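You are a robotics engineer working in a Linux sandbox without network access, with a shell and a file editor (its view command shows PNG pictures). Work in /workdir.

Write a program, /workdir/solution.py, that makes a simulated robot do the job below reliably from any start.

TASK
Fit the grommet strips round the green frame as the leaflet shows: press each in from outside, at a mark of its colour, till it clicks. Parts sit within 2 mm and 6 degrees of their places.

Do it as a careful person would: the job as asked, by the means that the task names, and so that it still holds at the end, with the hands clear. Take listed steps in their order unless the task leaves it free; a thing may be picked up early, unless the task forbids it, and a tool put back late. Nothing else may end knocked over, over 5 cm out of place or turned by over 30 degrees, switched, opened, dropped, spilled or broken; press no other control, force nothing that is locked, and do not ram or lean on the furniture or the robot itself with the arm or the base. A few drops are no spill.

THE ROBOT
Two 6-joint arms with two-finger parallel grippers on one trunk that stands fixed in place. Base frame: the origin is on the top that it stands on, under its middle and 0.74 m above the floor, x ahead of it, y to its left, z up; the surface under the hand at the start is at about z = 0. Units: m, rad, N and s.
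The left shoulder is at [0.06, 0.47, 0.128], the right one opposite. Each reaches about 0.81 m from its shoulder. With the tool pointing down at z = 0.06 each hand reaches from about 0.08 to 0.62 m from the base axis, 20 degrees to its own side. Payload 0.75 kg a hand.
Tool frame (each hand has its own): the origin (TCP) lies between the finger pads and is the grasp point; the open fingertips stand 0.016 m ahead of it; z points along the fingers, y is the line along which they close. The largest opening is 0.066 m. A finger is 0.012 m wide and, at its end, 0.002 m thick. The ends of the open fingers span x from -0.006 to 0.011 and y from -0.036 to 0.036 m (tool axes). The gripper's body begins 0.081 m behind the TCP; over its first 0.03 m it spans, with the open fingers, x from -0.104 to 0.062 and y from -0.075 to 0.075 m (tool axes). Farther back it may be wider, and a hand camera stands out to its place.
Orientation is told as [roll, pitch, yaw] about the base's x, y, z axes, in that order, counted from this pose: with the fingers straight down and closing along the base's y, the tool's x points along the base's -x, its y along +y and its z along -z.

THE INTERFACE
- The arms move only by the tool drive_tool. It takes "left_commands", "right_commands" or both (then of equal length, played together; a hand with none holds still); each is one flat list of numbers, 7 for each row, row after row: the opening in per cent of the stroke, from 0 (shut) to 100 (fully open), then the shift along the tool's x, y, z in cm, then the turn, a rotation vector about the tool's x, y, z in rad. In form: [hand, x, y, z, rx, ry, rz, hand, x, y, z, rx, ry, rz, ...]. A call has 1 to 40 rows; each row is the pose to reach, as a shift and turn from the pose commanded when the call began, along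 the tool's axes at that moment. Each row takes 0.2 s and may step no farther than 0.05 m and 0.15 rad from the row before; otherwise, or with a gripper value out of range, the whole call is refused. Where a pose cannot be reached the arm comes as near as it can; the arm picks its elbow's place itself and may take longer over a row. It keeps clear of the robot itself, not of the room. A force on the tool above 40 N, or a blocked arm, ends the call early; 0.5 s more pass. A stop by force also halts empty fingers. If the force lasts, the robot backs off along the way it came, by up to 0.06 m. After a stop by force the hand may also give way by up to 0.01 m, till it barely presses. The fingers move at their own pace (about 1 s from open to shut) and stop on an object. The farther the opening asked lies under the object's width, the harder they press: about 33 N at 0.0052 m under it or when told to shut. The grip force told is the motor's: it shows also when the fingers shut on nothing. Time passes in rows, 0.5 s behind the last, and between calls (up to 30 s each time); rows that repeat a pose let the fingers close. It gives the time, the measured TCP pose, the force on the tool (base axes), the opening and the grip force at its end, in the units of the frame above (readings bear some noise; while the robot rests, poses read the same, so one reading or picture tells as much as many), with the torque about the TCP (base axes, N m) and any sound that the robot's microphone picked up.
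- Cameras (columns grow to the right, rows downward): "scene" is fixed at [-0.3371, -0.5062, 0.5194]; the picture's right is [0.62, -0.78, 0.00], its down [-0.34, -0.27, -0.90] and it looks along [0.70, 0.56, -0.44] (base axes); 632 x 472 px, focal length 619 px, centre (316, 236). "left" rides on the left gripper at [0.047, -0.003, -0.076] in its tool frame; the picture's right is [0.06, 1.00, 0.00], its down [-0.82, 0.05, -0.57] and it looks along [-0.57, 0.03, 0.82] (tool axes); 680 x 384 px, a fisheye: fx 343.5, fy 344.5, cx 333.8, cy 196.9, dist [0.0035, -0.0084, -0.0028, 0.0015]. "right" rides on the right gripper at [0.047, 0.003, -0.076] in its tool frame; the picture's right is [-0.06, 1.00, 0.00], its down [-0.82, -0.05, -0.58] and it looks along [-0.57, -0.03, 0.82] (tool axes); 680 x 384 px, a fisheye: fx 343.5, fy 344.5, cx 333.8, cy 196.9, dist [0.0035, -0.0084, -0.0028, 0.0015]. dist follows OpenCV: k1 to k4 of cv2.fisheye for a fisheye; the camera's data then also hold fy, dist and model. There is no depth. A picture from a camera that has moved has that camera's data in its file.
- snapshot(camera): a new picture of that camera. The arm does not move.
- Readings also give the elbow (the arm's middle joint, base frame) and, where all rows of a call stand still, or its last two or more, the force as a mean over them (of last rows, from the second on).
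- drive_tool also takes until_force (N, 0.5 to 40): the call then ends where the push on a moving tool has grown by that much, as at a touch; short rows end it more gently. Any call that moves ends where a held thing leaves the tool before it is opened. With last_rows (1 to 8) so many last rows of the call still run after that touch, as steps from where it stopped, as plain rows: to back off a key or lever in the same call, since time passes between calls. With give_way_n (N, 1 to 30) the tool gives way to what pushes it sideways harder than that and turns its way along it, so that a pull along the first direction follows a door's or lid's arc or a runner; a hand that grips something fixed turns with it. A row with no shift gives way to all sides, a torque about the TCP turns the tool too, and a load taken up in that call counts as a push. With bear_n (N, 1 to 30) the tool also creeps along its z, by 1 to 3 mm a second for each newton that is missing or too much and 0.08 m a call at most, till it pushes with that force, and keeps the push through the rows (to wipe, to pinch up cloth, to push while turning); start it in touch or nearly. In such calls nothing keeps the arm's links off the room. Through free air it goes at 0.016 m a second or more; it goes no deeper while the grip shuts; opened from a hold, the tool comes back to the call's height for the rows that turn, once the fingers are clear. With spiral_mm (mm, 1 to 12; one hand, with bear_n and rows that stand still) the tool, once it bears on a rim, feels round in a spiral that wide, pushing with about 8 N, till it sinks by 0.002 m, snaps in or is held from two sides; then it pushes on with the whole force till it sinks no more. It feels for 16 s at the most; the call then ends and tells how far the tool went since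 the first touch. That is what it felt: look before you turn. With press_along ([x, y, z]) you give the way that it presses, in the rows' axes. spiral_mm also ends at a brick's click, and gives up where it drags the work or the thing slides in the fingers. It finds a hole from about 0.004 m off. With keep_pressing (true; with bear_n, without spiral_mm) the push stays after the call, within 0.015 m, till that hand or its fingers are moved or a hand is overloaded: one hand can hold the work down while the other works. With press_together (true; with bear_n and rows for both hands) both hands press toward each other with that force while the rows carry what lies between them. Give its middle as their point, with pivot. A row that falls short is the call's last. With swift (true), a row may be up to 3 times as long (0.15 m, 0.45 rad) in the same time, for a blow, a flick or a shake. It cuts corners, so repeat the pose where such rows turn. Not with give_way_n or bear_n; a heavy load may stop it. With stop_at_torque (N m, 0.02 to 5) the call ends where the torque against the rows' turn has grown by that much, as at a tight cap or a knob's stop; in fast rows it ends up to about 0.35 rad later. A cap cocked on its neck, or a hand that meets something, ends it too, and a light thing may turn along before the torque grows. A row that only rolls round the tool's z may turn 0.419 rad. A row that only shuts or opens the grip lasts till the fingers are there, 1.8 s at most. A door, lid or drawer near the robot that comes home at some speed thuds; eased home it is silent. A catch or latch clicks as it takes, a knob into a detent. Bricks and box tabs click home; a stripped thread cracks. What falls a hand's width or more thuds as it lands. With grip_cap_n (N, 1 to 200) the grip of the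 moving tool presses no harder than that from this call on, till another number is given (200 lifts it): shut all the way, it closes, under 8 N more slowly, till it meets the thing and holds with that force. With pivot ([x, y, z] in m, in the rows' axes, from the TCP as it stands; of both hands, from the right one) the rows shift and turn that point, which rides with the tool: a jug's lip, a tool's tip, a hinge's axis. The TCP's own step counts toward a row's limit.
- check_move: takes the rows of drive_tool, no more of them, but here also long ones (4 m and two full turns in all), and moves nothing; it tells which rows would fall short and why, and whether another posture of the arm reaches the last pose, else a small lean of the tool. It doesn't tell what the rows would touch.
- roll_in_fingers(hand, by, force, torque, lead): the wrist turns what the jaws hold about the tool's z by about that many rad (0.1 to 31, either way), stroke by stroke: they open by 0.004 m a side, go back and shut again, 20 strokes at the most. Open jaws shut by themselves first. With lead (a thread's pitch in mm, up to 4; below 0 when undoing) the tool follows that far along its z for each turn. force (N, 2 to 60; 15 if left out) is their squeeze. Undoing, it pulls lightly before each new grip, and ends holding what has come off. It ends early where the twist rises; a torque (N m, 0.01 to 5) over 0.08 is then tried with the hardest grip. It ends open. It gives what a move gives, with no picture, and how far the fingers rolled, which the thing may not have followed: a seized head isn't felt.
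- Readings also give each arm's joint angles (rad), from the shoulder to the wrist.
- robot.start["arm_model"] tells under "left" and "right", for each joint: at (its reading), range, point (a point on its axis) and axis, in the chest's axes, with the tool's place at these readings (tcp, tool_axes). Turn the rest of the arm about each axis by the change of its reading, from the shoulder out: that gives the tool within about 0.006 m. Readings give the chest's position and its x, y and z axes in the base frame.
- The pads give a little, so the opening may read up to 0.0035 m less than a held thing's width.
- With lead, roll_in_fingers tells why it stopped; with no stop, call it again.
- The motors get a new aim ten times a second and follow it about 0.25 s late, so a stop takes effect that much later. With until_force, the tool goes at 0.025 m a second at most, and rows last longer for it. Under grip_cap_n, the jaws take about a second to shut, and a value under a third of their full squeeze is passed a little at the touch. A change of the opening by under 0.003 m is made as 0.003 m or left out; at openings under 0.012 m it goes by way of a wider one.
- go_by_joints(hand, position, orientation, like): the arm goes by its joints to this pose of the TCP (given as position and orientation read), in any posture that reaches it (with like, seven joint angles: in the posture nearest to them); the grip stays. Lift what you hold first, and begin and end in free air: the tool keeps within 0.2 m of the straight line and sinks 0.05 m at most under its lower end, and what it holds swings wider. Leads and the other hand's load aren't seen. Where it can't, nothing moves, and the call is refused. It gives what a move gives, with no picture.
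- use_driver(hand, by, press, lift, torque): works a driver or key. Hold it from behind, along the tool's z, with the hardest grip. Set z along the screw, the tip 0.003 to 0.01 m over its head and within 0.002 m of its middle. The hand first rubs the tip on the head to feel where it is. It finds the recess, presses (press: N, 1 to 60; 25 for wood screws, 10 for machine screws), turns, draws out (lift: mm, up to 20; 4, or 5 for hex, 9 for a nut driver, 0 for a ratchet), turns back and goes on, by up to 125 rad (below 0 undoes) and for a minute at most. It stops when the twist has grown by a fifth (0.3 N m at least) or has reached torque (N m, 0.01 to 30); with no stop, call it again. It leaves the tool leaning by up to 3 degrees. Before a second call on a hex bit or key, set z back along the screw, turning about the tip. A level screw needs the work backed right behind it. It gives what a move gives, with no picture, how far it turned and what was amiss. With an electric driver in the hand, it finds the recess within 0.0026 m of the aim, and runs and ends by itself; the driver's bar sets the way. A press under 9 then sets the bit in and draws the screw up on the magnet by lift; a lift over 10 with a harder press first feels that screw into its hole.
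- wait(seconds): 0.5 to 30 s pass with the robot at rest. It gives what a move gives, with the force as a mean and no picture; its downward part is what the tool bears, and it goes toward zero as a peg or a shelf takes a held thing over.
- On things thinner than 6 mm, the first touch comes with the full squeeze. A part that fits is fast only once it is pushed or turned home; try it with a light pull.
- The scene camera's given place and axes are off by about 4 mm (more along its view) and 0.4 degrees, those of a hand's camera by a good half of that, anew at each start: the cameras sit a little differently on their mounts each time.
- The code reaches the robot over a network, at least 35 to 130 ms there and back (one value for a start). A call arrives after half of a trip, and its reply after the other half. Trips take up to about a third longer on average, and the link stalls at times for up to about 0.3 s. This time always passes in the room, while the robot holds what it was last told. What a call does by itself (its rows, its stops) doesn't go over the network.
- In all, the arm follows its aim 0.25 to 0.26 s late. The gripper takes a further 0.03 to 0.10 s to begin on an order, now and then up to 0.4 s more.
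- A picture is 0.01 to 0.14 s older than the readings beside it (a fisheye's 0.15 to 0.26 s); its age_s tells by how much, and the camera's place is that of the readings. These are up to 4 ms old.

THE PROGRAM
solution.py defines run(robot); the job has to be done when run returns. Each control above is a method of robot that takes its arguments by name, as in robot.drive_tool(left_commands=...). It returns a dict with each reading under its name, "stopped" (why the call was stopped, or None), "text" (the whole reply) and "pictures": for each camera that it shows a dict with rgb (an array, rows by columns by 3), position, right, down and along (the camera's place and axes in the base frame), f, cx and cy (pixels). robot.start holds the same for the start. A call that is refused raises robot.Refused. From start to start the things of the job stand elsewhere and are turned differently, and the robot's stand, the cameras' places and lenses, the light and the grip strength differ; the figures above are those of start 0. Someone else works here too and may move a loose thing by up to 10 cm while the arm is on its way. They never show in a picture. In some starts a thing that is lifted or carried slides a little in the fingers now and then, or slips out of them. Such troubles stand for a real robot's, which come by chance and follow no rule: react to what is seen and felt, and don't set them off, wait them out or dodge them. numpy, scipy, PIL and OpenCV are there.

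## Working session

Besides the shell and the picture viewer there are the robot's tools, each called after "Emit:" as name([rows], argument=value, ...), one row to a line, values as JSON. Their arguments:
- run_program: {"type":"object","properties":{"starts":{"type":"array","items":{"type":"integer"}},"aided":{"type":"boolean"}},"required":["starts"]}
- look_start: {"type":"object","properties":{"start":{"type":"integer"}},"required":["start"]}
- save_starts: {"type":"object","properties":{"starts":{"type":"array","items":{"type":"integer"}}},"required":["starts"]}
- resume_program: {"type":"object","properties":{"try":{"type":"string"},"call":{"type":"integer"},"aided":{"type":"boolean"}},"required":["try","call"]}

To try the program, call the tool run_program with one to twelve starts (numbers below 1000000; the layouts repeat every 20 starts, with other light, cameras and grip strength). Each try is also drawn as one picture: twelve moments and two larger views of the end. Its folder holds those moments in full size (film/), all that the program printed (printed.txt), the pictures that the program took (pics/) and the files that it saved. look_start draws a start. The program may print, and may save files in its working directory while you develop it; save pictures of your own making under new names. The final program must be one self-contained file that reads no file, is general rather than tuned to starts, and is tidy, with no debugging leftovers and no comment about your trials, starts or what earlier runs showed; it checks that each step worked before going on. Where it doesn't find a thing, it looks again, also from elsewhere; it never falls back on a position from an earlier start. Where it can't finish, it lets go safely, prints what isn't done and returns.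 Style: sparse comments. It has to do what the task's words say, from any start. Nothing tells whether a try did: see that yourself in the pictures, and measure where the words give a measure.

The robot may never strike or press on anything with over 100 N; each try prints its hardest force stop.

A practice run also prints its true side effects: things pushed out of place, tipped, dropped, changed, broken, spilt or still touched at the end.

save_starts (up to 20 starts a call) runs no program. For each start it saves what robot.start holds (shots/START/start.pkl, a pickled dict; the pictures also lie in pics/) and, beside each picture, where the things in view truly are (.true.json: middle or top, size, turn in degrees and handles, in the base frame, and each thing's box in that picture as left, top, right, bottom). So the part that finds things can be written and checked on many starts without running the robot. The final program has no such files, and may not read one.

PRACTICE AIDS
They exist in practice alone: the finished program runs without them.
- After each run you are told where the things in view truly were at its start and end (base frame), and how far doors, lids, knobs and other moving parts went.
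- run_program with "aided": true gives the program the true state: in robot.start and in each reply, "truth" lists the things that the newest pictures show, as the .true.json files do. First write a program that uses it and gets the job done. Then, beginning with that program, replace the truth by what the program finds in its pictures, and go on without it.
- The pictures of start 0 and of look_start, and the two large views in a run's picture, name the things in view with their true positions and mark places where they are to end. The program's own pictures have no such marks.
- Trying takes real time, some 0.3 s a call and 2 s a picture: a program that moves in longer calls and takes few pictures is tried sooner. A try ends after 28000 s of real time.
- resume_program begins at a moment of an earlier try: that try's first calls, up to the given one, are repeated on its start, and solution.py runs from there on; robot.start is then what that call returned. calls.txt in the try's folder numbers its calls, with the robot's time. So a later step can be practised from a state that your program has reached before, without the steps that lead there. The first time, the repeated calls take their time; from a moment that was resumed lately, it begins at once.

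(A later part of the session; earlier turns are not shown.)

```bash
cd /workdir; ls; wc -l src/*.py; cat dev/mk.sh; cat src/e_job.py
```

```text
dev
pics
runs
shots
solution.py
src
start0
tmp
  217 src/a_geometry.py
  401 src/b_vision.py
   66 src/c_chain.py
  312 src/d_arm.py
  691 src/e_job.py
  124 src/z_debug.py
 1811 total
#!/bin/bash
# mk.sh [extra python]  -> dev build;  mk.sh final -> clean build
cd /workdir/src
if [ "$1" = final ]; then cat [a-y]_*.py > ../solution.py; else ( cat [a-z]_*.py; echo "$1" ) > ../solution.py; fi
python3 -m py_compile ../solution.py; rm -rf ../__pycache__
# ---------------------------------------------------------------- grips

def lattice(*axes):
    return np.array(list(itertools.product(*axes)), float)


# Points on the closed fingers, and on the gripper's rail, the block before it and the camera behind it.
FINGERS = np.array([(x, side * (2 + 0.45 * h), -h) for h in np.arange(0, 97, 8.0) for side in (1, -1)
                    for x in np.linspace(-5 - 0.37 * h, 5 + 0.21 * h, 4)])
BODY = np.vstack([lattice(np.linspace(-42, 36, 7), np.linspace(-75, 75, 13), (-97, -127)),
                  lattice(np.linspace(-107, -54, 5), np.linspace(-28, 28, 5), (-100, -150)),
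                  lattice((35, 48, 61), (-20, -7, 7, 20), (-86, -115))])


def racket_distance(points):
    """Least distance of points, in the frame's axes, from its head, its shaft and the vise."""
    x, y, z = points.T
    return min(RING.distance(points).min() - 5, np.where(y > 120, np.hypot(x, z) - 5, 99).min(),
               np.max([np.abs(x) - 50, np.abs(y - 220) - 40, z - 15], 0).min())


def grip_in_strip(kind, lean):
    """The fingertips on an upright strip's ends, so far back that they stay off the frame."""
    R = downward(0, lean)
    z = -2.6 + 2 * TIP_HALF_WIDTH * max(0.0, np.sin(-lean))
    at_top = SHAPE[kind].sag + np.interp(lean, (-0.15, 0.12, 0.45), (-1.0, 0.2, 0.4))
    corner = np.array([at_top - (HALF_HEIGHT - z) * np.tan(FRONT_SLOPE + lean), 0, z])
    return pose(corner + TIP_HALF_WIDTH * R[:, 0], R)


def attitude(strip):
    """Heading of the strip, and how far its pegs point below that."""
    ahead = unit(np.cross(strip[:3, 1], Z))
    return angle_about(Z, X, ahead), np.arctan2(-strip[2, 0], strip[:3, 0] @ ahead)


def both_ways_up(strip):
    return sorted((strip, strip @ pose(R=turned(0, 0, np.pi))), key=lambda T: abs(attitude(T)[1]))


def underside(strip, kind):
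    return apply(strip, SHAPE[kind].corners)[:, 2].min()


def fingertip_corners(tip):
    return apply(tip, np.outer([-1, 1], X) * TIP_HALF_WIDTH)


def low_corner_at(point, R):
    """The hand's pose with the lower corner of its fingertips at the point."""
    return pose(point + TIP_HALF_WIDTH * R[:, 0] * (1 if R[2, 0] > 0 else -1), R)


def grip_on(strip, kind, lean):
    """The hand's pose on a resting strip; the lean is counted from the strip's own upright."""
    floor = underside(strip, kind)
    if abs(attitude(strip)[1]) >= 0.7:
        middle = apply(strip, X * (SHAPE[kind].sag - THICKNESS / 2))
        return low_corner_at(np.r_[middle[:2], floor + 0.5], strip[:3, :3] @ downward(0, lean))
    tip = strip @ grip_in_strip(kind, lean)
    return shifted(tip, Z * max(0.0, floor + 2.0 - fingertip_corners(tip)[:, 2].min()))


def pinch_in_seat(kind, R, height):
    """The fingers astride frame and strip, with a corner between two pegs, whose tips stand out."""
    toward_high_corner = np.sign(R[1, 0]) * (1 if R[2, 0] > 0 else -1)
    return low_corner_at(np.array([1.2, -toward_high_corner * (1.3 + kind % 2 * PITCH / 2), height]), R)


def lean_of(held):
    """The hand's lean against a strip, from the strip's pose in the hand."""
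    return np.arctan2(-held[2, 0], -held[2, 2])


def finger_lead(held, kind):
    """How far the fingers' front edges stand ahead of their best place on the strip."""
    lean = np.clip(lean_of(held), -1, 1)
    return (inverse(held) - grip_in_strip(kind, lean))[:3, 3] @ turned(0, FRONT_SLOPE + lean) @ X


def well_held(held, kind, leeway=0.0):
    """Whether the grip is deep enough, and the fingers will not meet the frame before the pegs are in."""
    lean, lead = lean_of(held), finger_lead(held, kind) / (1 + 0.6 * leeway)
    return (fingertip_corners(inverse(held))[:, 2].min() < 1.5 + leeway and lean > -0.33 - 0.1 * leeway
            and np.interp(lean, (0.1, 0.3), (-1.7, -1.1)) < lead < np.interp(lean, (-0.1, 0.2), (1.7, 0.7)))


# ---------------------------------------------------------------- the job

HEADINGS = sorted(np.arange(-6, 6) * np.pi / 6, key=abs)


class Strip:
    """A loose strip; the higher its rank, the surer it is there and the sooner it is taken."""

    def __init__(self, kind, where, rank):
        self.kind, self.pose, self.rank = kind, where, rank
        self.span = 2 * HALF_LENGTH[kind]

    def points(self):
        return apply(self.pose, SHAPE[self.kind].corners)


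class Job:
    LEANS = (-0.15, -0.25, -0.05, 0.05, 0.15, 0.22, 0.29, 0.36, 0.43, 0.5, 0.57)
    NUDGES = ((0, 0), (0, 0.5), (0, 1.1), (0, -0.6), (0, 1.7), (0.7, 0.3), (-0.7, 0.3), (0, -1.2))

    # Depth aimed at, force and rise of each push, and the range of gaps at which it is made.
    PUSHES = ([(7, 5, rise, 7.2, 10) for rise in (0, 0.7, -0.7)] + [(1.5, 2, 0, -9, 7.2)]
              + [(2, 5, 0, 3.5, 7.2), (2, 5, -0.5, 4, 7.2), (2, 5, 0.5, 4, 7.2)])

    def __init__(self, robot):
        self.belief = Belief()
        self.left, self.right = self.arms = [Arm(robot, side, self.belief) for side in ("left", "right")]
        self.loose, self.board, self.entered = [], [], []
        self.shallow = []  # places where a grip kept the pegs from going in far enough
        self.hole_heights = []  # arm, place and how high the arm took itself to be with the pegs in
        self.knows_frame = False
        self.leaflet_foot = 165.0  # how far it stands at least behind the frame's middle

    def use(self, arm):
        for other in self.arms:
            if other is not arm:
                other.park()

    def seat(self, k):
        return self.belief.frame() @ RING.seat(k)

    # Room round the hand.

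    def room(self, tip, opening, fingers=True):
        """Distance from the frame and its jig, the table, the leaflet and the robot's stand."""
        spread_out = FINGERS + np.outer(np.sign(FINGERS[:, 1]), Y) * opening / 2
        body = apply(tip, BODY)
        world = np.vstack([body, apply(tip, spread_out)]) if fingers else body
        local = apply(inverse(self.belief.frame()), world)
        (x, y, _), height = local.T, world[:, 2]
        if ((np.abs(x) < 65) & (np.abs(y - 95) < 188) & (height < 9)).any():
            return -1.0
        return min(racket_distance(local), body[:, 2].min() - 15,
                   np.maximum(self.leaflet_foot + 0.45 * height - x, -300 - y).min(),
                   (np.hypot(*world.T[:2]) - np.interp(height, (90, 105), (48, 24))).min())

    def leaflet_is_behind(self, points, by):
        to_frame = inverse(self.belief.frame())
        self.leaflet_foot = max([self.leaflet_foot] + [apply(to_frame, point)[0] + by for point in points])

    def can_descend(self, arm, tip, opening, margin=6):
        heights = np.arange(0, Arm.TRAVEL_HEIGHT - tip[2, 3], 16)
        return (all(arm.solve(shifted(tip, Z * h), margin / 75) is not None for h in heights[[0, -1]])
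                and all(self.room(shifted(tip, Z * h), opening) > margin for h in heights))

    def crowded(self, strip, tip, opening):
        """Whether the fingers would meet another loose strip."""
        others = [other.points() for other in self.loose if other is not strip]
        x, y, z = apply(inverse(tip), np.vstack(others + [np.zeros((0, 3))])).T
        return ((np.abs(x) < 7 - 0.37 * z) & (np.abs(y) < opening / 2 + 5 - 0.45 * z)).any()

    # Looking.

    def look(self, arm, need_frame=False, leeway=0.0):
        """Takes a picture and learns from it what it shows of the frame and of a held strip."""
        picture, camera = arm.picture()
        if arm.load:
            self.see_held(arm, picture, leeway)
        if not self.see_frame(arm, picture, camera, need_frame) and need_frame:
            self.knows_frame = False
            raise Trouble("the frame is not seen where it was")
        return picture, camera()

    def hidden(self, arm, picture, frame):
        """The pixels in which fingers and strips cover the frame."""
        mask = np.zeros_like(picture.fingers)
        for kind, k in self.entered:
            picture.draw_strip(mask, frame @ RING.seat(k) @ pose(-X), kind)
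        if arm.load:
            picture.draw_strip(mask, arm.tip_in_camera @ arm.held, arm.load.kind)
        return cv2.dilate(mask, np.ones((7, 7))) | picture.fingers

    def see_frame(self, arm, picture, camera, insist):
        def view(state):
            return inverse(camera(state)) @ self.belief.frame(state)

        guess = view(self.belief.state)
        hidden = self.hidden(arm, picture, guess)
        if frame_edges(picture, hidden, guess, 2)[4].sum() < (10 if insist else 70):
            return False
        slope = self.belief.slope(view)
        for slack in (0, 4) if insist else (0,):
            fit = frame_fit(picture, hidden, guess, slope @ self.belief.loosened(slack) @ slope.T, slack > 0)
            if fit and (fit.share > 0.8 or slack or not insist):
                self.belief.loosen_frame(slack)
                self.belief.absorb(view, slope, fit)
                return True
        return False

    def see_held(self, arm, picture, leeway):
        """Updates the held strip's pose, if it has shifted by more than `leeway` pixels."""
        view, guess = StripView(picture, arm.load.kind), arm.tip_in_camera @ arm.gripped
        fit = view.fit(guess, spread(1.0, 0.5, 1.0, 0.015, 0.04, 0.015))
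        if fit.share < 0.7:
            seeds = [guess @ pose(R=turned(0, pitch)) for pitch in np.arange(-0.6, 0.61, 0.15)]
            fits = view.search(seeds, 22, lambda T: spread(1.5, 0.5, 1.5, 0.015, 0.08, 0.015))
            slid = max(fits, key=lambda r: r[0] + 0.35 * r[1].share)[1]
            if slid.share > fit.share + 0.15:
                fit, arm.gripped = slid, inverse(arm.tip_in_camera) @ slid.pose
        if fit.share < 0.4:
            raise Trouble("the strip is not seen between the fingers")
        now, before = (picture.project(T, view.shape.corners) for T in (fit.pose, arm.tip_in_camera @ arm.held))
        if np.linalg.norm(now - before, axis=1).max() > leeway:
            arm.held = inverse(arm.tip_in_camera) @ fit.pose

    def looks_entered(self, arm, picture, k):
        """Whether the strip has neither turned in the fingers nor pushed the frame before it."""
        strip = arm.tip_in_camera @ arm.held
        pushed = strip @ pose(X * PEG_LENGTH) @ inverse(RING.seat(k))
        fit = frame_fit(picture, self.hidden(arm, picture, pushed), pushed, spread(1, 1, 1, 0.002, 0.002, 0.004), False)
        if fit and fit.share > 0.75:
            return False
        view = StripView(picture, arm.load.kind)
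        points, _, _, offset, weight = view.edges(strip, 6)
        return np.average(np.abs(offset) < 4.5, weights=weight * ~view.shape.on_peg(points) + 1e-6) > 0.55

    def looks_shallow(self, arm, picture, k):
        """Whether the pegs are seen to be in so little that the strip would tip out when it is let go."""
        strip, to_frame = arm.tip_in_camera @ arm.held, inverse(RING.seat(k))
        hidden = self.hidden(arm, picture, strip @ pose(X * 2) @ to_frame)

        def measure(seat, reach):
            points, *rest = frame_edges(picture, hidden, seat @ to_frame, reach)
            return apply(to_frame, points), *rest

        prior = spread(2, 0.5, 0.4, 0.01, 0.03, 0.01)
        fit = max((Fit(picture, strip @ pose(X * gap), prior, measure, (5, 3, 2)) for gap in (1, 2.5, 4)),
                  key=lambda fit: fit.support * fit.share)
        return fit.share > 0.7 and fit.support > 3 and (inverse(strip) @ fit.pose)[0, 3] > 3.2

    def see_strips(self, picture, camera, kinds, least=SURE):
        found = []
        for kind in kinds:
            for place in strip_blobs(picture, camera, kind):
                if self.in_sight(camera[:3, 3], place):
                    where, likeness = resting_strip(picture, camera, kind, place, np.arange(24) * np.pi / 12, 5)
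                    if likeness > least and self.on_open_table(where[:3, 3]):
                        found.append(Strip(kind, where, likeness))
        return found

    def in_sight(self, eye, place, margin=3):
        return racket_distance(apply(inverse(self.belief.frame()), np.linspace(eye, place, 60))) > margin

    def on_open_table(self, place):
        x, y, _ = apply(inverse(self.belief.frame()), place)
        return x < 200 and np.hypot(*place[:2]) > 45 and not (abs(x) < 45 and 180 < y < 260)

    def note(self, strips):
        for strip in strips:
            self.loose = [other for other in self.loose if other.kind != strip.kind
                          or np.linalg.norm((other.pose - strip.pose)[:2, 3]) > 16] + [strip]

    def view_from(self, arm, x, y, z, yaw):
        self.use(arm)
        arm.travel(pose([x, y, z], downward(yaw)))

    def find_frame(self):
        views = [(self.left, 320, 110, 0), (self.left, 260, 200, -0.5), (self.right, 320, -90, 0.8),
                 (self.left, 400, 200, -0.5), (self.right, 340, -250, 0)]
        for arm, x, y, yaw in views:
            arm.opening = STROKE
            self.view_from(arm, x, y, 235, yaw)
            picture, camera = arm.picture()
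            frame = search_frame(picture, camera())
            if frame is not None:
                self.belief.place_frame(frame)
                self.knows_frame = self.see_frame(arm, picture, camera, True)
                if self.knows_frame:
                    return
        raise Trouble("the frame was not found")

    def learn_arm(self, arm, places):
        """Looks at the frame from over these places, so that the arm's errors become known."""
        self.use(arm)
        seen = 0
        for k, height in places:
            seat = self.seat(k)
            arm.travel(seat @ pose([-10, 0, height], downward(0, -0.15)))
            picture, camera = arm.picture()
            seen += self.see_frame(arm, picture, camera, False)
        if seen < 2 or not arm.knows_fingertips:
            raise Trouble(f"the {arm.side} camera does not make out the frame and the fingers")

    def survey(self, kinds, enough, least=SURE):
        """Looks the table over, view by view, until enough strips are known."""
        left, right = self.arms
        views = [(right, 250, -230, 0), (right, 370, -230, 0), (right, 190, -90, 0.3), (right, 350, -70, 0.3),
                 (right, 300, -90, 1.6), (right, 190, -250, -0.5), (right, 330, -380, 0), (right, 470, -300, 0),
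                 (left, 290, 110, -0.3), (left, 390, 130, -0.3), (left, 170, 120, -0.3), (left, 330, 230, -1.6),
                 (left, 220, 200, -1.6), (left, 400, 260, -0.8), (left, 220, 260, 0.3), (left, 330, 130, 1.2)]
        for arm, x, y, yaw in views:
< truncated lines 320-395 >
...kind, lean), opening, margin)
                        and self.can_descend(arm, down @ inverse(arm.held), opening, margin)):
                    return down, upright
        raise Trouble("there is no free spot to put the strip down")

    def plan_pinch(self, kind, k):
        ways = [(abs(abs(lean) - 0.4) + 0.06 * (lean > 0) + 0.25 * arm.parked, arm, yaw, lean) for arm in self.arms
                for yaw in (np.pi / 2, -np.pi / 2) for lean in np.arange(-0.5, 0.51, 0.1)]
        for _, arm, yaw, lean in sorted(ways, key=lambda way: way[0]):
            poses = [self.seat(k) @ pinch_in_seat(kind, downward(yaw, lean), z) for z in (-2, 26)]
            if all(arm.solve(T, 0.1) is not None and self.room(T, 0, False) > 5 for T in poses):
                return arm, downward(yaw, lean), 3.4 - 4.5 * abs(lean)
        raise Trouble("no arm reaches over the strip")

    # Handling.

    def spot_again(self, arm, strip):
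        """The strip's pose from a new picture, or None if it does not lie about as expected."""
        headings = attitude(strip.pose)[0] + np.array([-0.15, 0, 0.15])
        where, likeness = resting_strip(*self.look(arm), strip.kind, strip.pose[:3, 3], headings, 42)
        return where if likeness > 0.47 else None

    def search_round(self, arm, kind, place):
        """Looks down on the table round a place where a strip has gone missing."""
        known = [strip.pose[:2, 3] for strip in self.loose if strip.kind == kind]
        for yaw, back in ((0, 0), (0, 70), (0, -70), (1.5, 0), (-1.5, 0)):
            heading = yaw + angle_about(Z, X, place - arm.chain.shoulder)
            self.view_from(arm, *(place - turned(heading) @ X * (20 + back))[:2], 135, heading)
            found = [strip for strip in self.see_strips(*self.look(arm), [kind])
                     if np.linalg.norm(strip.pose[:2, 3] - place[:2]) < 150
                     and all(np.linalg.norm(strip.pose[:2, 3] - other) > 16 for other in known)]
            self.note(found)
            for strip in found:
                strip.rank += 0.5
            if found:
                return

    def pick(self, strip, ways):
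        """Takes the strip by its ends, unless it turns out to lie otherwise than planned."""
        plan = self.plan_grip(strip, ways) if strip.rank > SURE else None
        if plan is None:
            return self.rescue(strip)
        arm, strip.pose, lean = plan
        self.use(arm)

        def grip(up):
            return shifted(grip_on(strip.pose, strip.kind, lean), Z * up)

        arm.opening = strip.span + 14
        arm.travel(grip(30))
        approach = Approach(arm, grip(15), grip(0))
        approach.come(grip(18))
        planned = strip.pose
        for _ in range(3):
            where = self.spot_again(arm, strip)
            if where is None:
                self.loose.remove(strip)
                return self.search_round(arm, strip.kind, strip.pose[:3, 3])
            strip.pose = where
            if np.linalg.norm(to_vector(inverse(planned) @ where) / [14, 14, 14, 0.25, 0.25, 0.25]) > 1:
                return
            near = approach.miss(grip(15)) < 5
            approach.settle(grip(15), 1.0)
            if near:
                break
        approach.land(grip(0))
        arm.grip(0)
        self.loose.remove(strip)
        if not arm.grips(strip):
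            arm.grip(strip.span + 14)
            return self.search_round(arm, strip.kind, strip.pose[:3, 3])
        held = inverse(arm.tip()) @ strip.pose
        arm.load = strip
        arm.held = arm.gripped = pose(held[:3, 3] * [1, 0, 1], downward(0, lean_of(held)).T)
        arm.lift(strip.pose[2, 3] + 25)
        self.look(arm)

    def rescue(self, strip):
        """Takes a strip that lies awkwardly anyhow, and moves it to the bare table."""
        self.loose.remove(strip)
        if strip.rank > 1:
            self.leaflet_is_behind(strip.points(), 6)
        arm, tip, opening = self.plan_rescue(strip)
        self.use(arm)
        arm.opening = opening
        arm.travel(tip @ pose(-Z * 70))
        arm.follow([arm.near(tip @ pose(-Z * back)) for back in (50, 32)])
        approach = Approach(arm, tip @ pose(-Z * 18), tip)
        approach.settle(tip @ pose(-Z * 20), 1.5)
        where, place = self.spot_again(arm, strip), strip.pose[:3, 3]
        moved = np.zeros(3) if where is None else where[:3, 3] - place
        eye = (arm.tip() @ inverse(arm.tip_in_camera))[:3, 3]
        gone = where is None and strip.rank > SURE and self.in_sight(eye, place, 10)
        if not gone and np.linalg.norm(moved) < 14:
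            tip, strip.pose = shifted(tip, moved), shifted(strip.pose, moved)
            approach.settle(tip @ pose(-Z * 18), 1.5)
            approach.advance(tip)
            arm.grip(0)
        arm.follow([arm.near(tip @ pose(-Z * back)) for back in (20, 35, 50, 70)], step=12.0)
        if 1.5 < arm.width() < opening - 4:
            place, tip = self.plan_drop(arm, strip, tip)
            arm.travel(shifted(tip, Z * 25))
            approach = Approach(arm, shifted(tip, Z * 12), tip)
            approach.come(shifted(tip, Z * 16))
            approach.advance(tip)
        arm.grip(opening)
        self.search_round(arm, strip.kind, place)

    def plan_drop(self, arm, strip, grip):
        """A spot on the bare table, and the hand's pose that leaves the strip there fit to be taken by its ends."""
        heading = attitude(both_ways_up(strip.pose)[0])[0]
        foot = pose([*strip.pose[:2, 3], underside(strip.pose, strip.kind)], turned(heading))
        for spot, yaw in itertools.product(self.free_spots(), HEADINGS):
            tip = pose(spot, turned(yaw)) @ inverse(foot) @ grip
            outcomes = (Strip(strip.kind, pose(spot + Z * HALF_HEIGHT, turned(yaw + off)), 1) for off in (-0.4, 0.4))
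            if self.can_descend(arm, tip, 50) and all(self.plan_grip(outcome, []) for outcome in outcomes):
                return spot, tip
        raise Trouble("there is no free spot to put the strip down")

    def put_down(self, arm, ways):
        strip = arm.load
        down, upright = self.plan_relay(arm, ways)
        arm.travel(shifted(down @ inverse(arm.held), Z * 28))
        with contextlib.suppress(Trouble):
            self.look(arm)
        tip = down @ inverse(arm.held)
        approach = Approach(arm, shifted(tip, Z * 12), tip)
        approach.come(shifted(tip, Z * 18))
        approach.advance(shifted(tip, Z * -2.0))
        arm.load, strip.pose, strip.rank = None, upright, 2.0
        self.note([strip])
        arm.grip(strip.span + 14)
        arm.lift(40)

    def fetch(self, kind, k):
        """Gets a strip into a hand, held so that it can go in at the place; gives that arm."""
        ways = self.ways_to_insert(kind, k)
        for _ in range(10):
            arm = next((arm for arm in self.arms if arm.load), None)
            if arm is None:
                for least in (SURE, DOUBTFUL):
                    if not any(strip.kind == kind for strip in self.loose):
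                        self.survey([kind], 1, least)
                strips = [strip for strip in self.loose if strip.kind == kind]
                if not strips:
                    raise Missing(f"no loose {COLOUR[kind]} strip was found")
                self.pick(max(strips, key=lambda strip: strip.rank), ways)
            elif arm.load.kind == kind and well_held(arm.held, kind) and self.insertion_fits(arm, arm.held, k, 0.04):
                return arm
            else:
                self.put_down(arm, ways)
        raise Trouble("the strip could not be taken in a good grip")

    def insert(self, arm, k):
        """Slides the pegs into their holes and lets go."""
        kind = arm.load.kind
        pegs = SHAPE[kind].tips.mean(0)

        def in_line():
            return (self.seat(k) @ inverse(arm.held))[:3, :3]

        def hand(x, y=0.0, z=0.0):
            return pose(apply(self.seat(k), pegs + [x, y, z]) - axes @ apply(arm.held, pegs), axes)

        self.left.clicked = self.right.clicked = False
        axes, eye = in_line(), inverse(arm.tip_in_camera @ arm.held)[:3, 3]
        arm.travel(hand(22 + 34 * eye[0] / eye[2], 0, 34))
        self.look(arm, True)
        axes = in_line()
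        arm.follow([arm.near(hand(-24, 0, 32)), arm.reach(hand(-26))])
        approach = Approach(arm, hand(-13), hand(-2))
        approach.come(hand(-18))
        nearby = [z for other, place, z in self.hole_heights if other is arm and abs(place - k) < 7]
        pushes_in = 0
        for nudge in self.NUDGES + np.array([0, 0.15 + 0.6 * nearby[-1] if nearby else 0.45]):
            for _ in range(4):
                aimed = hand(-13, *nudge)
                approach.come(aimed)
                self.look(arm, True, leeway=1.5)
                if not well_held(arm.held, kind, 1.0):
                    raise Trouble("the strip has slid in the fingers")
                tips = apply(arm.held, SHAPE[kind].tips)
                if (np.abs(rotation_vector(axes.T @ in_line())) > [0.015, 0.04, 0.025]).any():
                    axes = in_line()
                elif approach.miss(hand(-13, *nudge), tips) < 1.0 and approach.miss(aimed, tips) < 1.2:
                    break
            if self.push_in(approach, lambda x: hand(x, *nudge)) < 4:
                pushes_in, picture = pushes_in + 1, arm.picture()[0]
                if pushes_in > 3 or self.looks_entered(arm, picture, k):
                    self.hole_heights.append((arm, k, apply(arm.tip() @ arm.held, pegs)[2] - FRAME_HEIGHT))
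                    if self.shallow.count(k) > 3 or not self.looks_shallow(arm, picture, k):
                        return self.let_go(approach, k)
                    self.shallow.append(k)
                    approach.come(hand(-16))
                    raise Trouble("the pegs do not go far enough in with this grip")
            approach.come(hand(-16))
        raise Trouble("the pegs did not find their holes")

    def let_go(self, approach, k):
        arm = approach.arm
        self.entered.append((arm.load.kind, k))
        opening, arm.load = arm.load.span + 18, None
        arm.grip(opening)
        here, out = arm.tip(), -self.seat(k)[:3, 0]
        arm.follow([arm.near(shifted(here, 3 * out + Z * up)) for up in (10, 24)], approach.trim, step=8.0)

    def push_in(self, approach, hand):
        """Pushes lightly, so as not to shift the jig, and gives the gap that is left."""
        gap = approach.advance(hand(-6)) + 6
        for depth, force, rise, narrowest, widest in self.PUSHES:
            if narrowest < gap < widest and approach.miss(hand(-gap)) < 2.5:
                gap = approach.press(hand(-depth), force, rise) + depth
        approach.relax()
        self.belief.loosen_frame(0.4)
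        return gap if approach.miss(hand(-gap)) < 2.5 else np.inf

    def press_home(self, kind, k):
        """Squeezes the strip against the frame from outside until it clicks."""
        arm, R, height = self.plan_pinch(kind, k)
        self.use(arm)

        def hand(z):
            return self.seat(k) @ pinch_in_seat(kind, R, z)

        arm.opening, empty = 32, 0
        arm.travel(hand(26), FRAME_HEIGHT + 30 if np.hypot(*(arm.tip() - hand(0))[:2, 3]) < 45 else Arm.TRAVEL_HEIGHT)
        for _ in range(6):
            if self.left.clicked or self.right.clicked:
                return
            approach = Approach(arm, hand(14), hand(0))
            approach.come(hand(17))
            self.look(arm, True)
            approach.settle(hand(15), 1.0)
            approach.land(hand(height))
            arm.grip(0)
            width = arm.width()
            arm.grip(32)
            self.belief.loosen_frame(0.7)
            arm.lift(FRAME_HEIGHT + 24)
            # A wide grip has borne on the pegs' tips, a narrow one has slipped off or found no strip.
            height += 0.8 if width > 12 else -1.5
            empty += width < 9.3
            if empty == 2 and not arm.clicked:
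                self.entered.remove((kind, k))
                self.search_round(arm, kind, self.seat(k)[:3, 3])
                raise Trouble("the strip has fallen out of its holes")
        if not arm.clicked:
            raise Trouble("the strip did not click")

    def clear_hands(self, ways):
        """Backs off, puts down what is held, and looks for a strip that has left the fingers."""
        for arm in self.arms:
            here = arm.tip()
            local = apply(inverse(self.belief.frame()), here[None, :3, 3])
            if RING.distance(local)[0] < 22 and arm.load:
                arm.follow([arm.near(shifted(here, -(here @ arm.held)[:3, 0] * 16))], step=6.0)
            elif not arm.load and arm.opening == 0:
                arm.grip(max(arm.width() + 12, 32))
            if local[0, 2] < -20 and racket_distance(local * [1, 1, 0]) < 30:
                arm.follow([arm.near(here @ pose(-Z * back)) for back in (20, 45, 70)], step=12.0)
            arm.lift(Arm.TRAVEL_HEIGHT)
            if arm.load:
                arm.grip(0)
                if arm.width() > 1.5:
                    self.put_down(arm, ways)
                else:
                    kind, arm.load, arm.opening = arm.load.kind, None, STROKE
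                    self.search_round(arm, kind, here[:3, 3])

    def fit_strip(self, kind, k):
        for _ in range(8):
            try:
                if not self.knows_frame:
                    self.find_frame()
                if (kind, k) not in self.entered:
                    self.insert(self.fetch(kind, k), k)
                self.press_home(kind, k)
                return True
            except SETBACKS as trouble:
                print(f"The {COLOUR[kind]} strip for hole {k}: {trouble}.")
                if isinstance(trouble, Missing):
                    return False
            for _ in range(3):
                with contextlib.suppress(*SETBACKS):
                    self.clear_hands(self.ways_to_insert(kind, k))
                    break
        return False

    def prepare(self):
        self.find_frame()
        self.learn_arm(self.left, ((-17.5, 110), (-23, 60), (-4, 60), (12.5, 60)))
        self.learn_arm(self.right, ((-29, 110), (35, 60), (-23, 60)))
        self.survey(list(COLOUR), len(RING.mark_arcs))
        self.board = [strip.pose[:3, 3] for strip in self.loose]
        self.leaflet_is_behind(self.board, 35)

    def finish(self):
        with contextlib.suppress(*SETBACKS):
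            self.clear_hands([])
        for arm in self.arms:
            with contextlib.suppress(Trouble):
                arm.park()


def run(robot):
    job, done = Job(robot), []
    for _ in range(3):
        try:
            job.prepare()
        except SETBACKS as trouble:
            print(f"Getting ready: {trouble}.")
        else:
            done = [place for place in PLACES if job.fit_strip(*place)]
            break
    job.finish()
    for kind, k in PLACES:
        if (kind, k) not in done:
            print(f"Not done: the {COLOUR[kind]} strip at hole {k}.")
```

```bash
cd /workdir; cat src/d_arm.py
```

```text
# ---------------------------------------------------------------- the arms

class Belief:
    """Kalman filter on where the frame is and on how each arm differs from its readings."""

    OFFSET, LOCAL, SAG, MOUNT = slice(0, 6), slice(6, 12), slice(12, 14), slice(14, 17)
    LOCAL_SIGMA = np.array([1.2, 1.5, 2.0, 4.0, 4.0, 4.0]) * 1e-3
    FRAME = slice(34, 37)

    def __init__(self):
        arm = np.r_[0.015, 0.02, 0.025, 0.045, 0.045, 0.045, self.LOCAL_SIGMA, 0.002, 0.002, 1.5, 1.5, 2.5]
        self.state = np.zeros(37)
        self.covariance = spread(*arm, *arm, 0, 0, 0)

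    def frame(self, state=None):
        x, y, yaw = (self.state if state is None else state)[self.FRAME]
        return pose([x, y, FRAME_HEIGHT], turned(yaw))

    def place_frame(self, T):
        self.state[self.FRAME] = T[0, 3], T[1, 3], angle_about(Z, X, T[:3, 0])
        self.covariance[self.FRAME] = self.covariance[:, self.FRAME] = 0
        self.loosen_frame(30)

    def loosened(self, mm):
        return self.covariance + linalg.block_diag(np.zeros((34, 34)), spread(mm, mm, mm / 250))

    def loosen_frame(self, mm):
        self.covariance = self.loosened(mm)

    def forget_local(self, first, moved):
        """The part of an arm's error that the model leaves out fades as the arm moves on."""
        keep = 0.97 * np.exp(-np.linalg.norm(moved * [4, 4, 3, 1, 1, 0.7]))
        rows = np.arange(first + self.LOCAL.start, first + self.LOCAL.stop)
        self.state[rows] *= keep
        self.covariance[rows] *= keep
        self.covariance[:, rows] *= keep
        self.covariance[rows, rows] += (1 - keep ** 2) * self.LOCAL_SIGMA ** 2

    def slope(self, view):
        back = inverse(view(self.state))
        return np.array([to_vector(back @ view(self.state + d)) / 1e-4 for d in np.eye(37) * 1e-4]).T

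    def absorb(self, view, slope, fit):
        cross = self.covariance @ slope.T
        prior = slope @ cross
        for _ in range(3):
            self.state = self.state + cross @ np.linalg.solve(prior, to_vector(inverse(view(self.state)) @ fit.pose))
        self.covariance -= cross @ np.linalg.solve(np.eye(6) + fit.information @ prior, fit.information) @ cross.T
        self.covariance = (self.covariance + self.covariance.T) / 2


class Arm:
    """One arm. Goals are true poses of the point midway between the fingertips, in tool axes."""

    TRAVEL_HEIGHT = FRAME_HEIGHT + 45
    TIP = pose([3, 0, 16])
    STIFFNESS = np.array([75, 280, 220, 75, 100, 20]) * 1e3  # of the joints, in N mm for each rad

    def __init__(self, robot, side, belief):
        self.robot, self.side, self.belief = robot, side, belief
        self.first = 0 if side == "left" else 17
        self.chain = Chain(robot.start, side)
        self.reply = robot.start
        self.aim = self.read_tool()
        self.opening = STROKE
        picture = Picture(robot.start["pictures"][side])
        self.read_mount = inverse(self.aim) @ picture.read_pose
        self.tip_in_camera = inverse(self.read_mount) @ self.TIP
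        self.knows_fingertips = False
        self.find_fingertips(picture)
        self.last_looked = self.joints()
        self.droop = np.zeros(2)  # of shoulder and elbow, for each N m
        self.load, self.gripped, self.held = None, None, None
        self.parked = False
        self.clicked = False

    def read_tool(self):
        roll, pitch, yaw = self.reply[self.side + "_orientation"]
        return pose(np.array(self.reply[self.side + "_position"]) * 1000, downward(yaw, pitch, roll))

    def joints(self):
        return self.chain.inverse(self.read_tool())

    def width(self):
        return self.reply[self.side + "_gripper_width"] * 1000

    def errors(self, moments, state=None):
        """What has to be added to the joints' readings, and the fingertips' pose on the tool."""
        own = (self.belief.state if state is None else state)[self.first:self.first + 17]
        change = own[Belief.OFFSET] + own[Belief.LOCAL]
        change[1:3] += own[Belief.SAG] * (moments - [7.0, 3.8])
        return change, shifted(self.TIP, own[Belief.MOUNT])

    def tip(self, q=None, moments=None, state=None):
        q = self.joints() if q is None else q
        change, tip = self.errors(self.chain.moments(q) if moments is None else moments, state)
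        return self.chain.forward(q + change) @ tip

    def readings_for(self, goal):
        true = self.chain.inverse(goal @ inverse(self.errors(np.zeros(2))[1]))
        q = true - self.errors(self.chain.moments(true))[0]
        return wrap(true - self.errors(self.chain.moments(q))[0]), true[2]

    def solve(self, goal, spare=0.0):
        """Joint readings that put the fingertips at the goal, or None if no angle is left to spare."""
        q, elbow = self.readings_for(goal)
        to_stops = min((q - self.chain.limits[:, 0]).min(), (self.chain.limits[:, 1] - q).min()) - 0.03
        to_straight = min(q[2], elbow + 0.08) - self.chain.straight - 0.26
        return q if min(2 * to_stops, to_straight, 1.57 - abs(q[3]), q[4] - 0.18) > spare else None

    def reach(self, goal):
        q = self.solve(goal)
        if q is None:
            raise Trouble(f"the {self.side} arm cannot reach its goal")
        return q

    def near(self, goal, leeway=8):
        """For a point on the way, which may move toward the shoulder."""
        inward = unit((self.chain.shoulder - goal[:3, 3]) * [1, 1, 0])
        for distance in np.arange(0, leeway + 1, 4):
            q = self.solve(shifted(goal, inward * distance))
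            if q is not None:
                return q
        q = np.clip(self.readings_for(goal)[0], *(self.chain.limits + [0.03, -0.03]).T)
        q[2] = max(q[2], self.chain.straight + 0.2)
        return q

    def play(self, q):
        """How far each joint trails its command for friction."""
        return np.array([4.0, 1.7 * self.chain.moments(q)[0], 5.0, 2.0, 1.2, 4.0]) * 1e-3

    def drive(self, aims, step=30.0, hold=1):
        """Commands the joints through these aims, with at most `step` to a row."""
        q, poses = self.chain.inverse(self.aim), []
        for aim in aims:
            aim = aim + np.r_[0, self.droop * self.chain.moments(aim), 0, 0, 0]
            move = to_vector(inverse(self.chain.forward(q)) @ self.chain.forward(aim))
            rows = int(max(np.linalg.norm(move[:3]) / step, np.linalg.norm(move[3:]) / 0.125,
                           np.abs(aim - q).max() / 0.125)) + 1
            poses += [self.chain.forward(q + (aim - q) * (i + 1) / rows) for i in range(rows)]
            q = aim
        self.parked = False
        self.send(poses + poses[-1:] * hold)

    def send(self, poses):
        while poses:
            rows, last = [], self.aim
            while poses and len(rows) < 7 * 40:
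                move = to_vector(inverse(self.aim) @ poses[0])
                if np.linalg.norm(move[3:]) > 2.6:
                    break
                rows += [self.opening / STROKE * 100, *move[:3] / 10, *move[3:]]
                last = poses.pop(0)
            self.call(self.robot.drive_tool, last, **{self.side + "_commands": [float(v) for v in rows]})

    def call(self, control, aim, **arguments):
        """Makes a move; the next one counts from `aim` if it was reached, else from the measured pose."""
        try:
            self.reply = control(**arguments)
        except self.robot.Refused as refusal:
            raise Trouble(f"a move was refused ({refusal})") from refusal
        reached = aim is not None and not self.reply["stopped"] and "out of reach" not in self.reply["text"]
        self.aim = aim if reached else self.read_tool()
        self.clicked |= any(word in str(self.reply.get("heard")) for word in ("snap", "click"))
        if self.reply["stopped"]:
            raise Trouble(self.reply["stopped"])

    def bend_elbow(self):
        """Brings an arm that is stretched out, or bent the other way, into the posture reckoned with."""
        read = np.array(self.reply[self.side + "_joint angles"])[Chain.joints]
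        if read[2] < self.chain.straight + 0.13 or np.abs(wrap(read - self.joints())).max() > 0.2:
            here = self.read_tool()
            outward, yaw = (here[:3, 3] - self.chain.shoulder) * [1, 1, 0], angle_about(Z, X, -here[:3, 0])
            place = self.chain.shoulder * [1, 1, 0] + unit(outward) * min(np.linalg.norm(outward), 450) + Z * 240
            like = np.insert(self.chain.inverse(pose(place, downward(yaw))), 2, 0)
            self.call(self.robot.go_by_joints, None, hand=self.side, position=(place / 1000).tolist(),
                      orientation=[0.0, 0.0, float(yaw)], like=like.tolist())

    def grip(self, opening):
        self.opening = opening
        self.send([self.aim] * 5)

    def grips(self, strip):
        """Whether the opening fits the strip's length; the pads give a little."""
        return abs(self.width() + 1 - strip.span) < 2.5

    def follow(self, path, trim=0.0, step=30.0):
        """Moves the joints through the path, taking up their play at every turn."""
        q, sides, aims = self.joints(), np.zeros(6), []
        for goal in path:
            ahead = np.where(np.abs(goal - q) > 1e-3, np.sign(goal - q), sides)
            if (ahead != sides).any():
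                aims.append(q + ahead * self.play(q) + trim)
            aims.append(goal + ahead * self.play(goal) + trim)
            q, sides = goal, ahead
        self.drive(aims, step)

    def vertical(self, T, heights):
        """Joint path over the pose; above the frame it may give way toward the shoulder."""
        return [self.near(shifted(T, Z * (z - T[2, 3])), 200 if z > FRAME_HEIGHT + 30 else 8) for z in heights]

    def lift(self, height):
        here = self.tip()
        if here[2, 3] < height - 3:
            self.follow(self.vertical(here, steps(here[2, 3], height)))

    def travel(self, goal, height=TRAVEL_HEIGHT):
        """Up, across and down."""
        self.bend_elbow()
        here = self.tip()
        start, end = max(height, here[2, 3]), max(height, goal[2, 3])
        up = self.vertical(here, steps(here[2, 3], start))
        down = self.vertical(goal, np.r_[end, steps(end, goal[2, 3])])
        a, b = self.tip(up[-1])[:3, 3], self.tip(down[0])[:3, 3]
        across = []
        for part in steps(0, 1, 1 / (1 + max(np.linalg.norm(b - a) / 60, np.abs(down[0] - up[-1]).max() / 0.5)))[:-1]:
            q = up[-1] + (down[0] - up[-1]) * part
            straight = self.solve(pose(a + (b - a) * part, self.tip(q)[:3, :3]))
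            across.append(straight if straight is not None and np.abs(straight - q).max() < 0.8 else q)
        self.follow(up + across + down)
        short = np.clip((down[-1] - self.joints())[1:3], -0.03, 0.03)
        self.droop = np.clip(self.droop + 0.3 * short / (self.chain.moments(down[-1]) + 1), -0.004, 0.004)

    def park(self):
        if not self.parked:
            inward = -np.sign(self.chain.shoulder[1])
            self.travel(pose(self.chain.shoulder * [1, 1, 0] + [230, 150 * inward, 190], downward(0.9 * inward)))
            self.parked = True

    def picture(self):
        """A new picture, and the camera's true pose as a function of the belief's state."""
        picture = Picture(self.robot.snapshot(camera=self.side)["pictures"][self.side])
        if not self.knows_fingertips and self.opening == STROKE:
            self.find_fingertips(picture)
        picture.mask_fingers(self.tip_in_camera, self.width())
        q = self.chain.inverse(picture.read_pose @ inverse(self.read_mount))
        self.belief.forget_local(self.first, q - self.last_looked)
        self.last_looked, moments = q, self.chain.moments(q)
        return picture, lambda state=None: self.tip(q, moments, state) @ inverse(self.tip_in_camera)

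    def find_fingertips(self, picture):
        fit = Fit(picture, self.tip_in_camera, spread(3, 3, 3, 0.005, 0.005, 0.005),
                  lambda T, reach: finger_edges(picture, T, reach), (22, 12, 6, 3, 2))
        if fit.share > 0.8:
            self.tip_in_camera, self.knows_fingertips = fit.pose, True


def steps(start, end, size=25.0):
    return np.linspace(start, end, int(abs(end - start) / size) + 2)[1:]


class Approach:
    """Keeps the joints on one side of their play along a short way, and learns how far they fall short."""

    def __init__(self, arm, start, end):
        self.arm, self.way = arm, unit((end - start)[:3, 3])
        q = arm.reach(end)
        run = (q - arm.near(start)) * 10 / np.linalg.norm((end - start)[:3, 3])
        self.sides = np.where(run < 0, -1.0, 1.0)
        self.run = self.sides * np.maximum(np.abs(run), arm.play(q) + 0.003)
        self.trim, self.passes = np.zeros(6), 0

    def learn(self, q, gain):
        self.trim = self.trim + gain * np.clip(q - self.arm.joints(), -0.03, 0.03)

    def come(self, goal):
        """Backs off and comes to the goal again."""
        q = self.arm.reach(goal)
        self.arm.follow([q - self.run, q], self.trim, step=6.0)
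        self.learn(q, (1.0, 0.7, 0.45, 0.35)[min(self.passes, 3)])
        self.passes += 1

    def miss(self, goal, points=np.zeros((1, 3))):
        """How far these points of the hand are off the line of approach; along it counts a quarter."""
        off = apply(self.arm.tip(), points) - apply(goal, points)
        return np.linalg.norm(off - 0.75 * np.outer(off @ self.way, self.way), axis=1).max()

    def settle(self, goal, tolerance):
        for _ in range(4):
            if self.passes and self.miss(goal) < tolerance:
                break
            self.come(goal)

    def advance(self, goal):
        """Goes on to the goal; gives the distance that is left."""
        q = self.arm.reach(goal)
        self.arm.drive([q + self.sides * self.arm.play(q) + self.trim], step=4.0)
        return (goal - self.arm.tip())[:3, 3] @ self.way

    def press(self, goal, force, rise=0.0):
        """Leans on toward the goal with this force along the way, and works up or down by `rise`."""
        arm, raised = self.arm, shifted(goal, Z * rise)
        q = arm.reach(raised)
        sides = np.sign(q - arm.reach(shifted(goal, -self.way * 0.7))) if rise else self.sides
        bent = arm.chain.levers(q, goal[:3, 3]) @ self.way * force / arm.STIFFNESS
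        arm.drive([q + sides * arm.play(q) + self.trim + bent], step=4.0, hold=2)
        return (goal - arm.tip())[:3, 3] @ self.way

    def relax(self):
        """Takes the load off every joint where it stands."""
        self.arm.drive([self.arm.joints() + self.trim], step=4.0)

    def land(self, goal):
        """Goes on to the goal, and comes again while the fingertips are off it."""
        self.advance(goal)
        self.learn(self.arm.reach(goal), 0.5)
        for _ in range(4):
            if (np.abs(apply(inverse(goal), self.arm.tip()[:3, 3])) < [0.9, 2.0, 1.1]).all():
                return
            self.come(goal)
```

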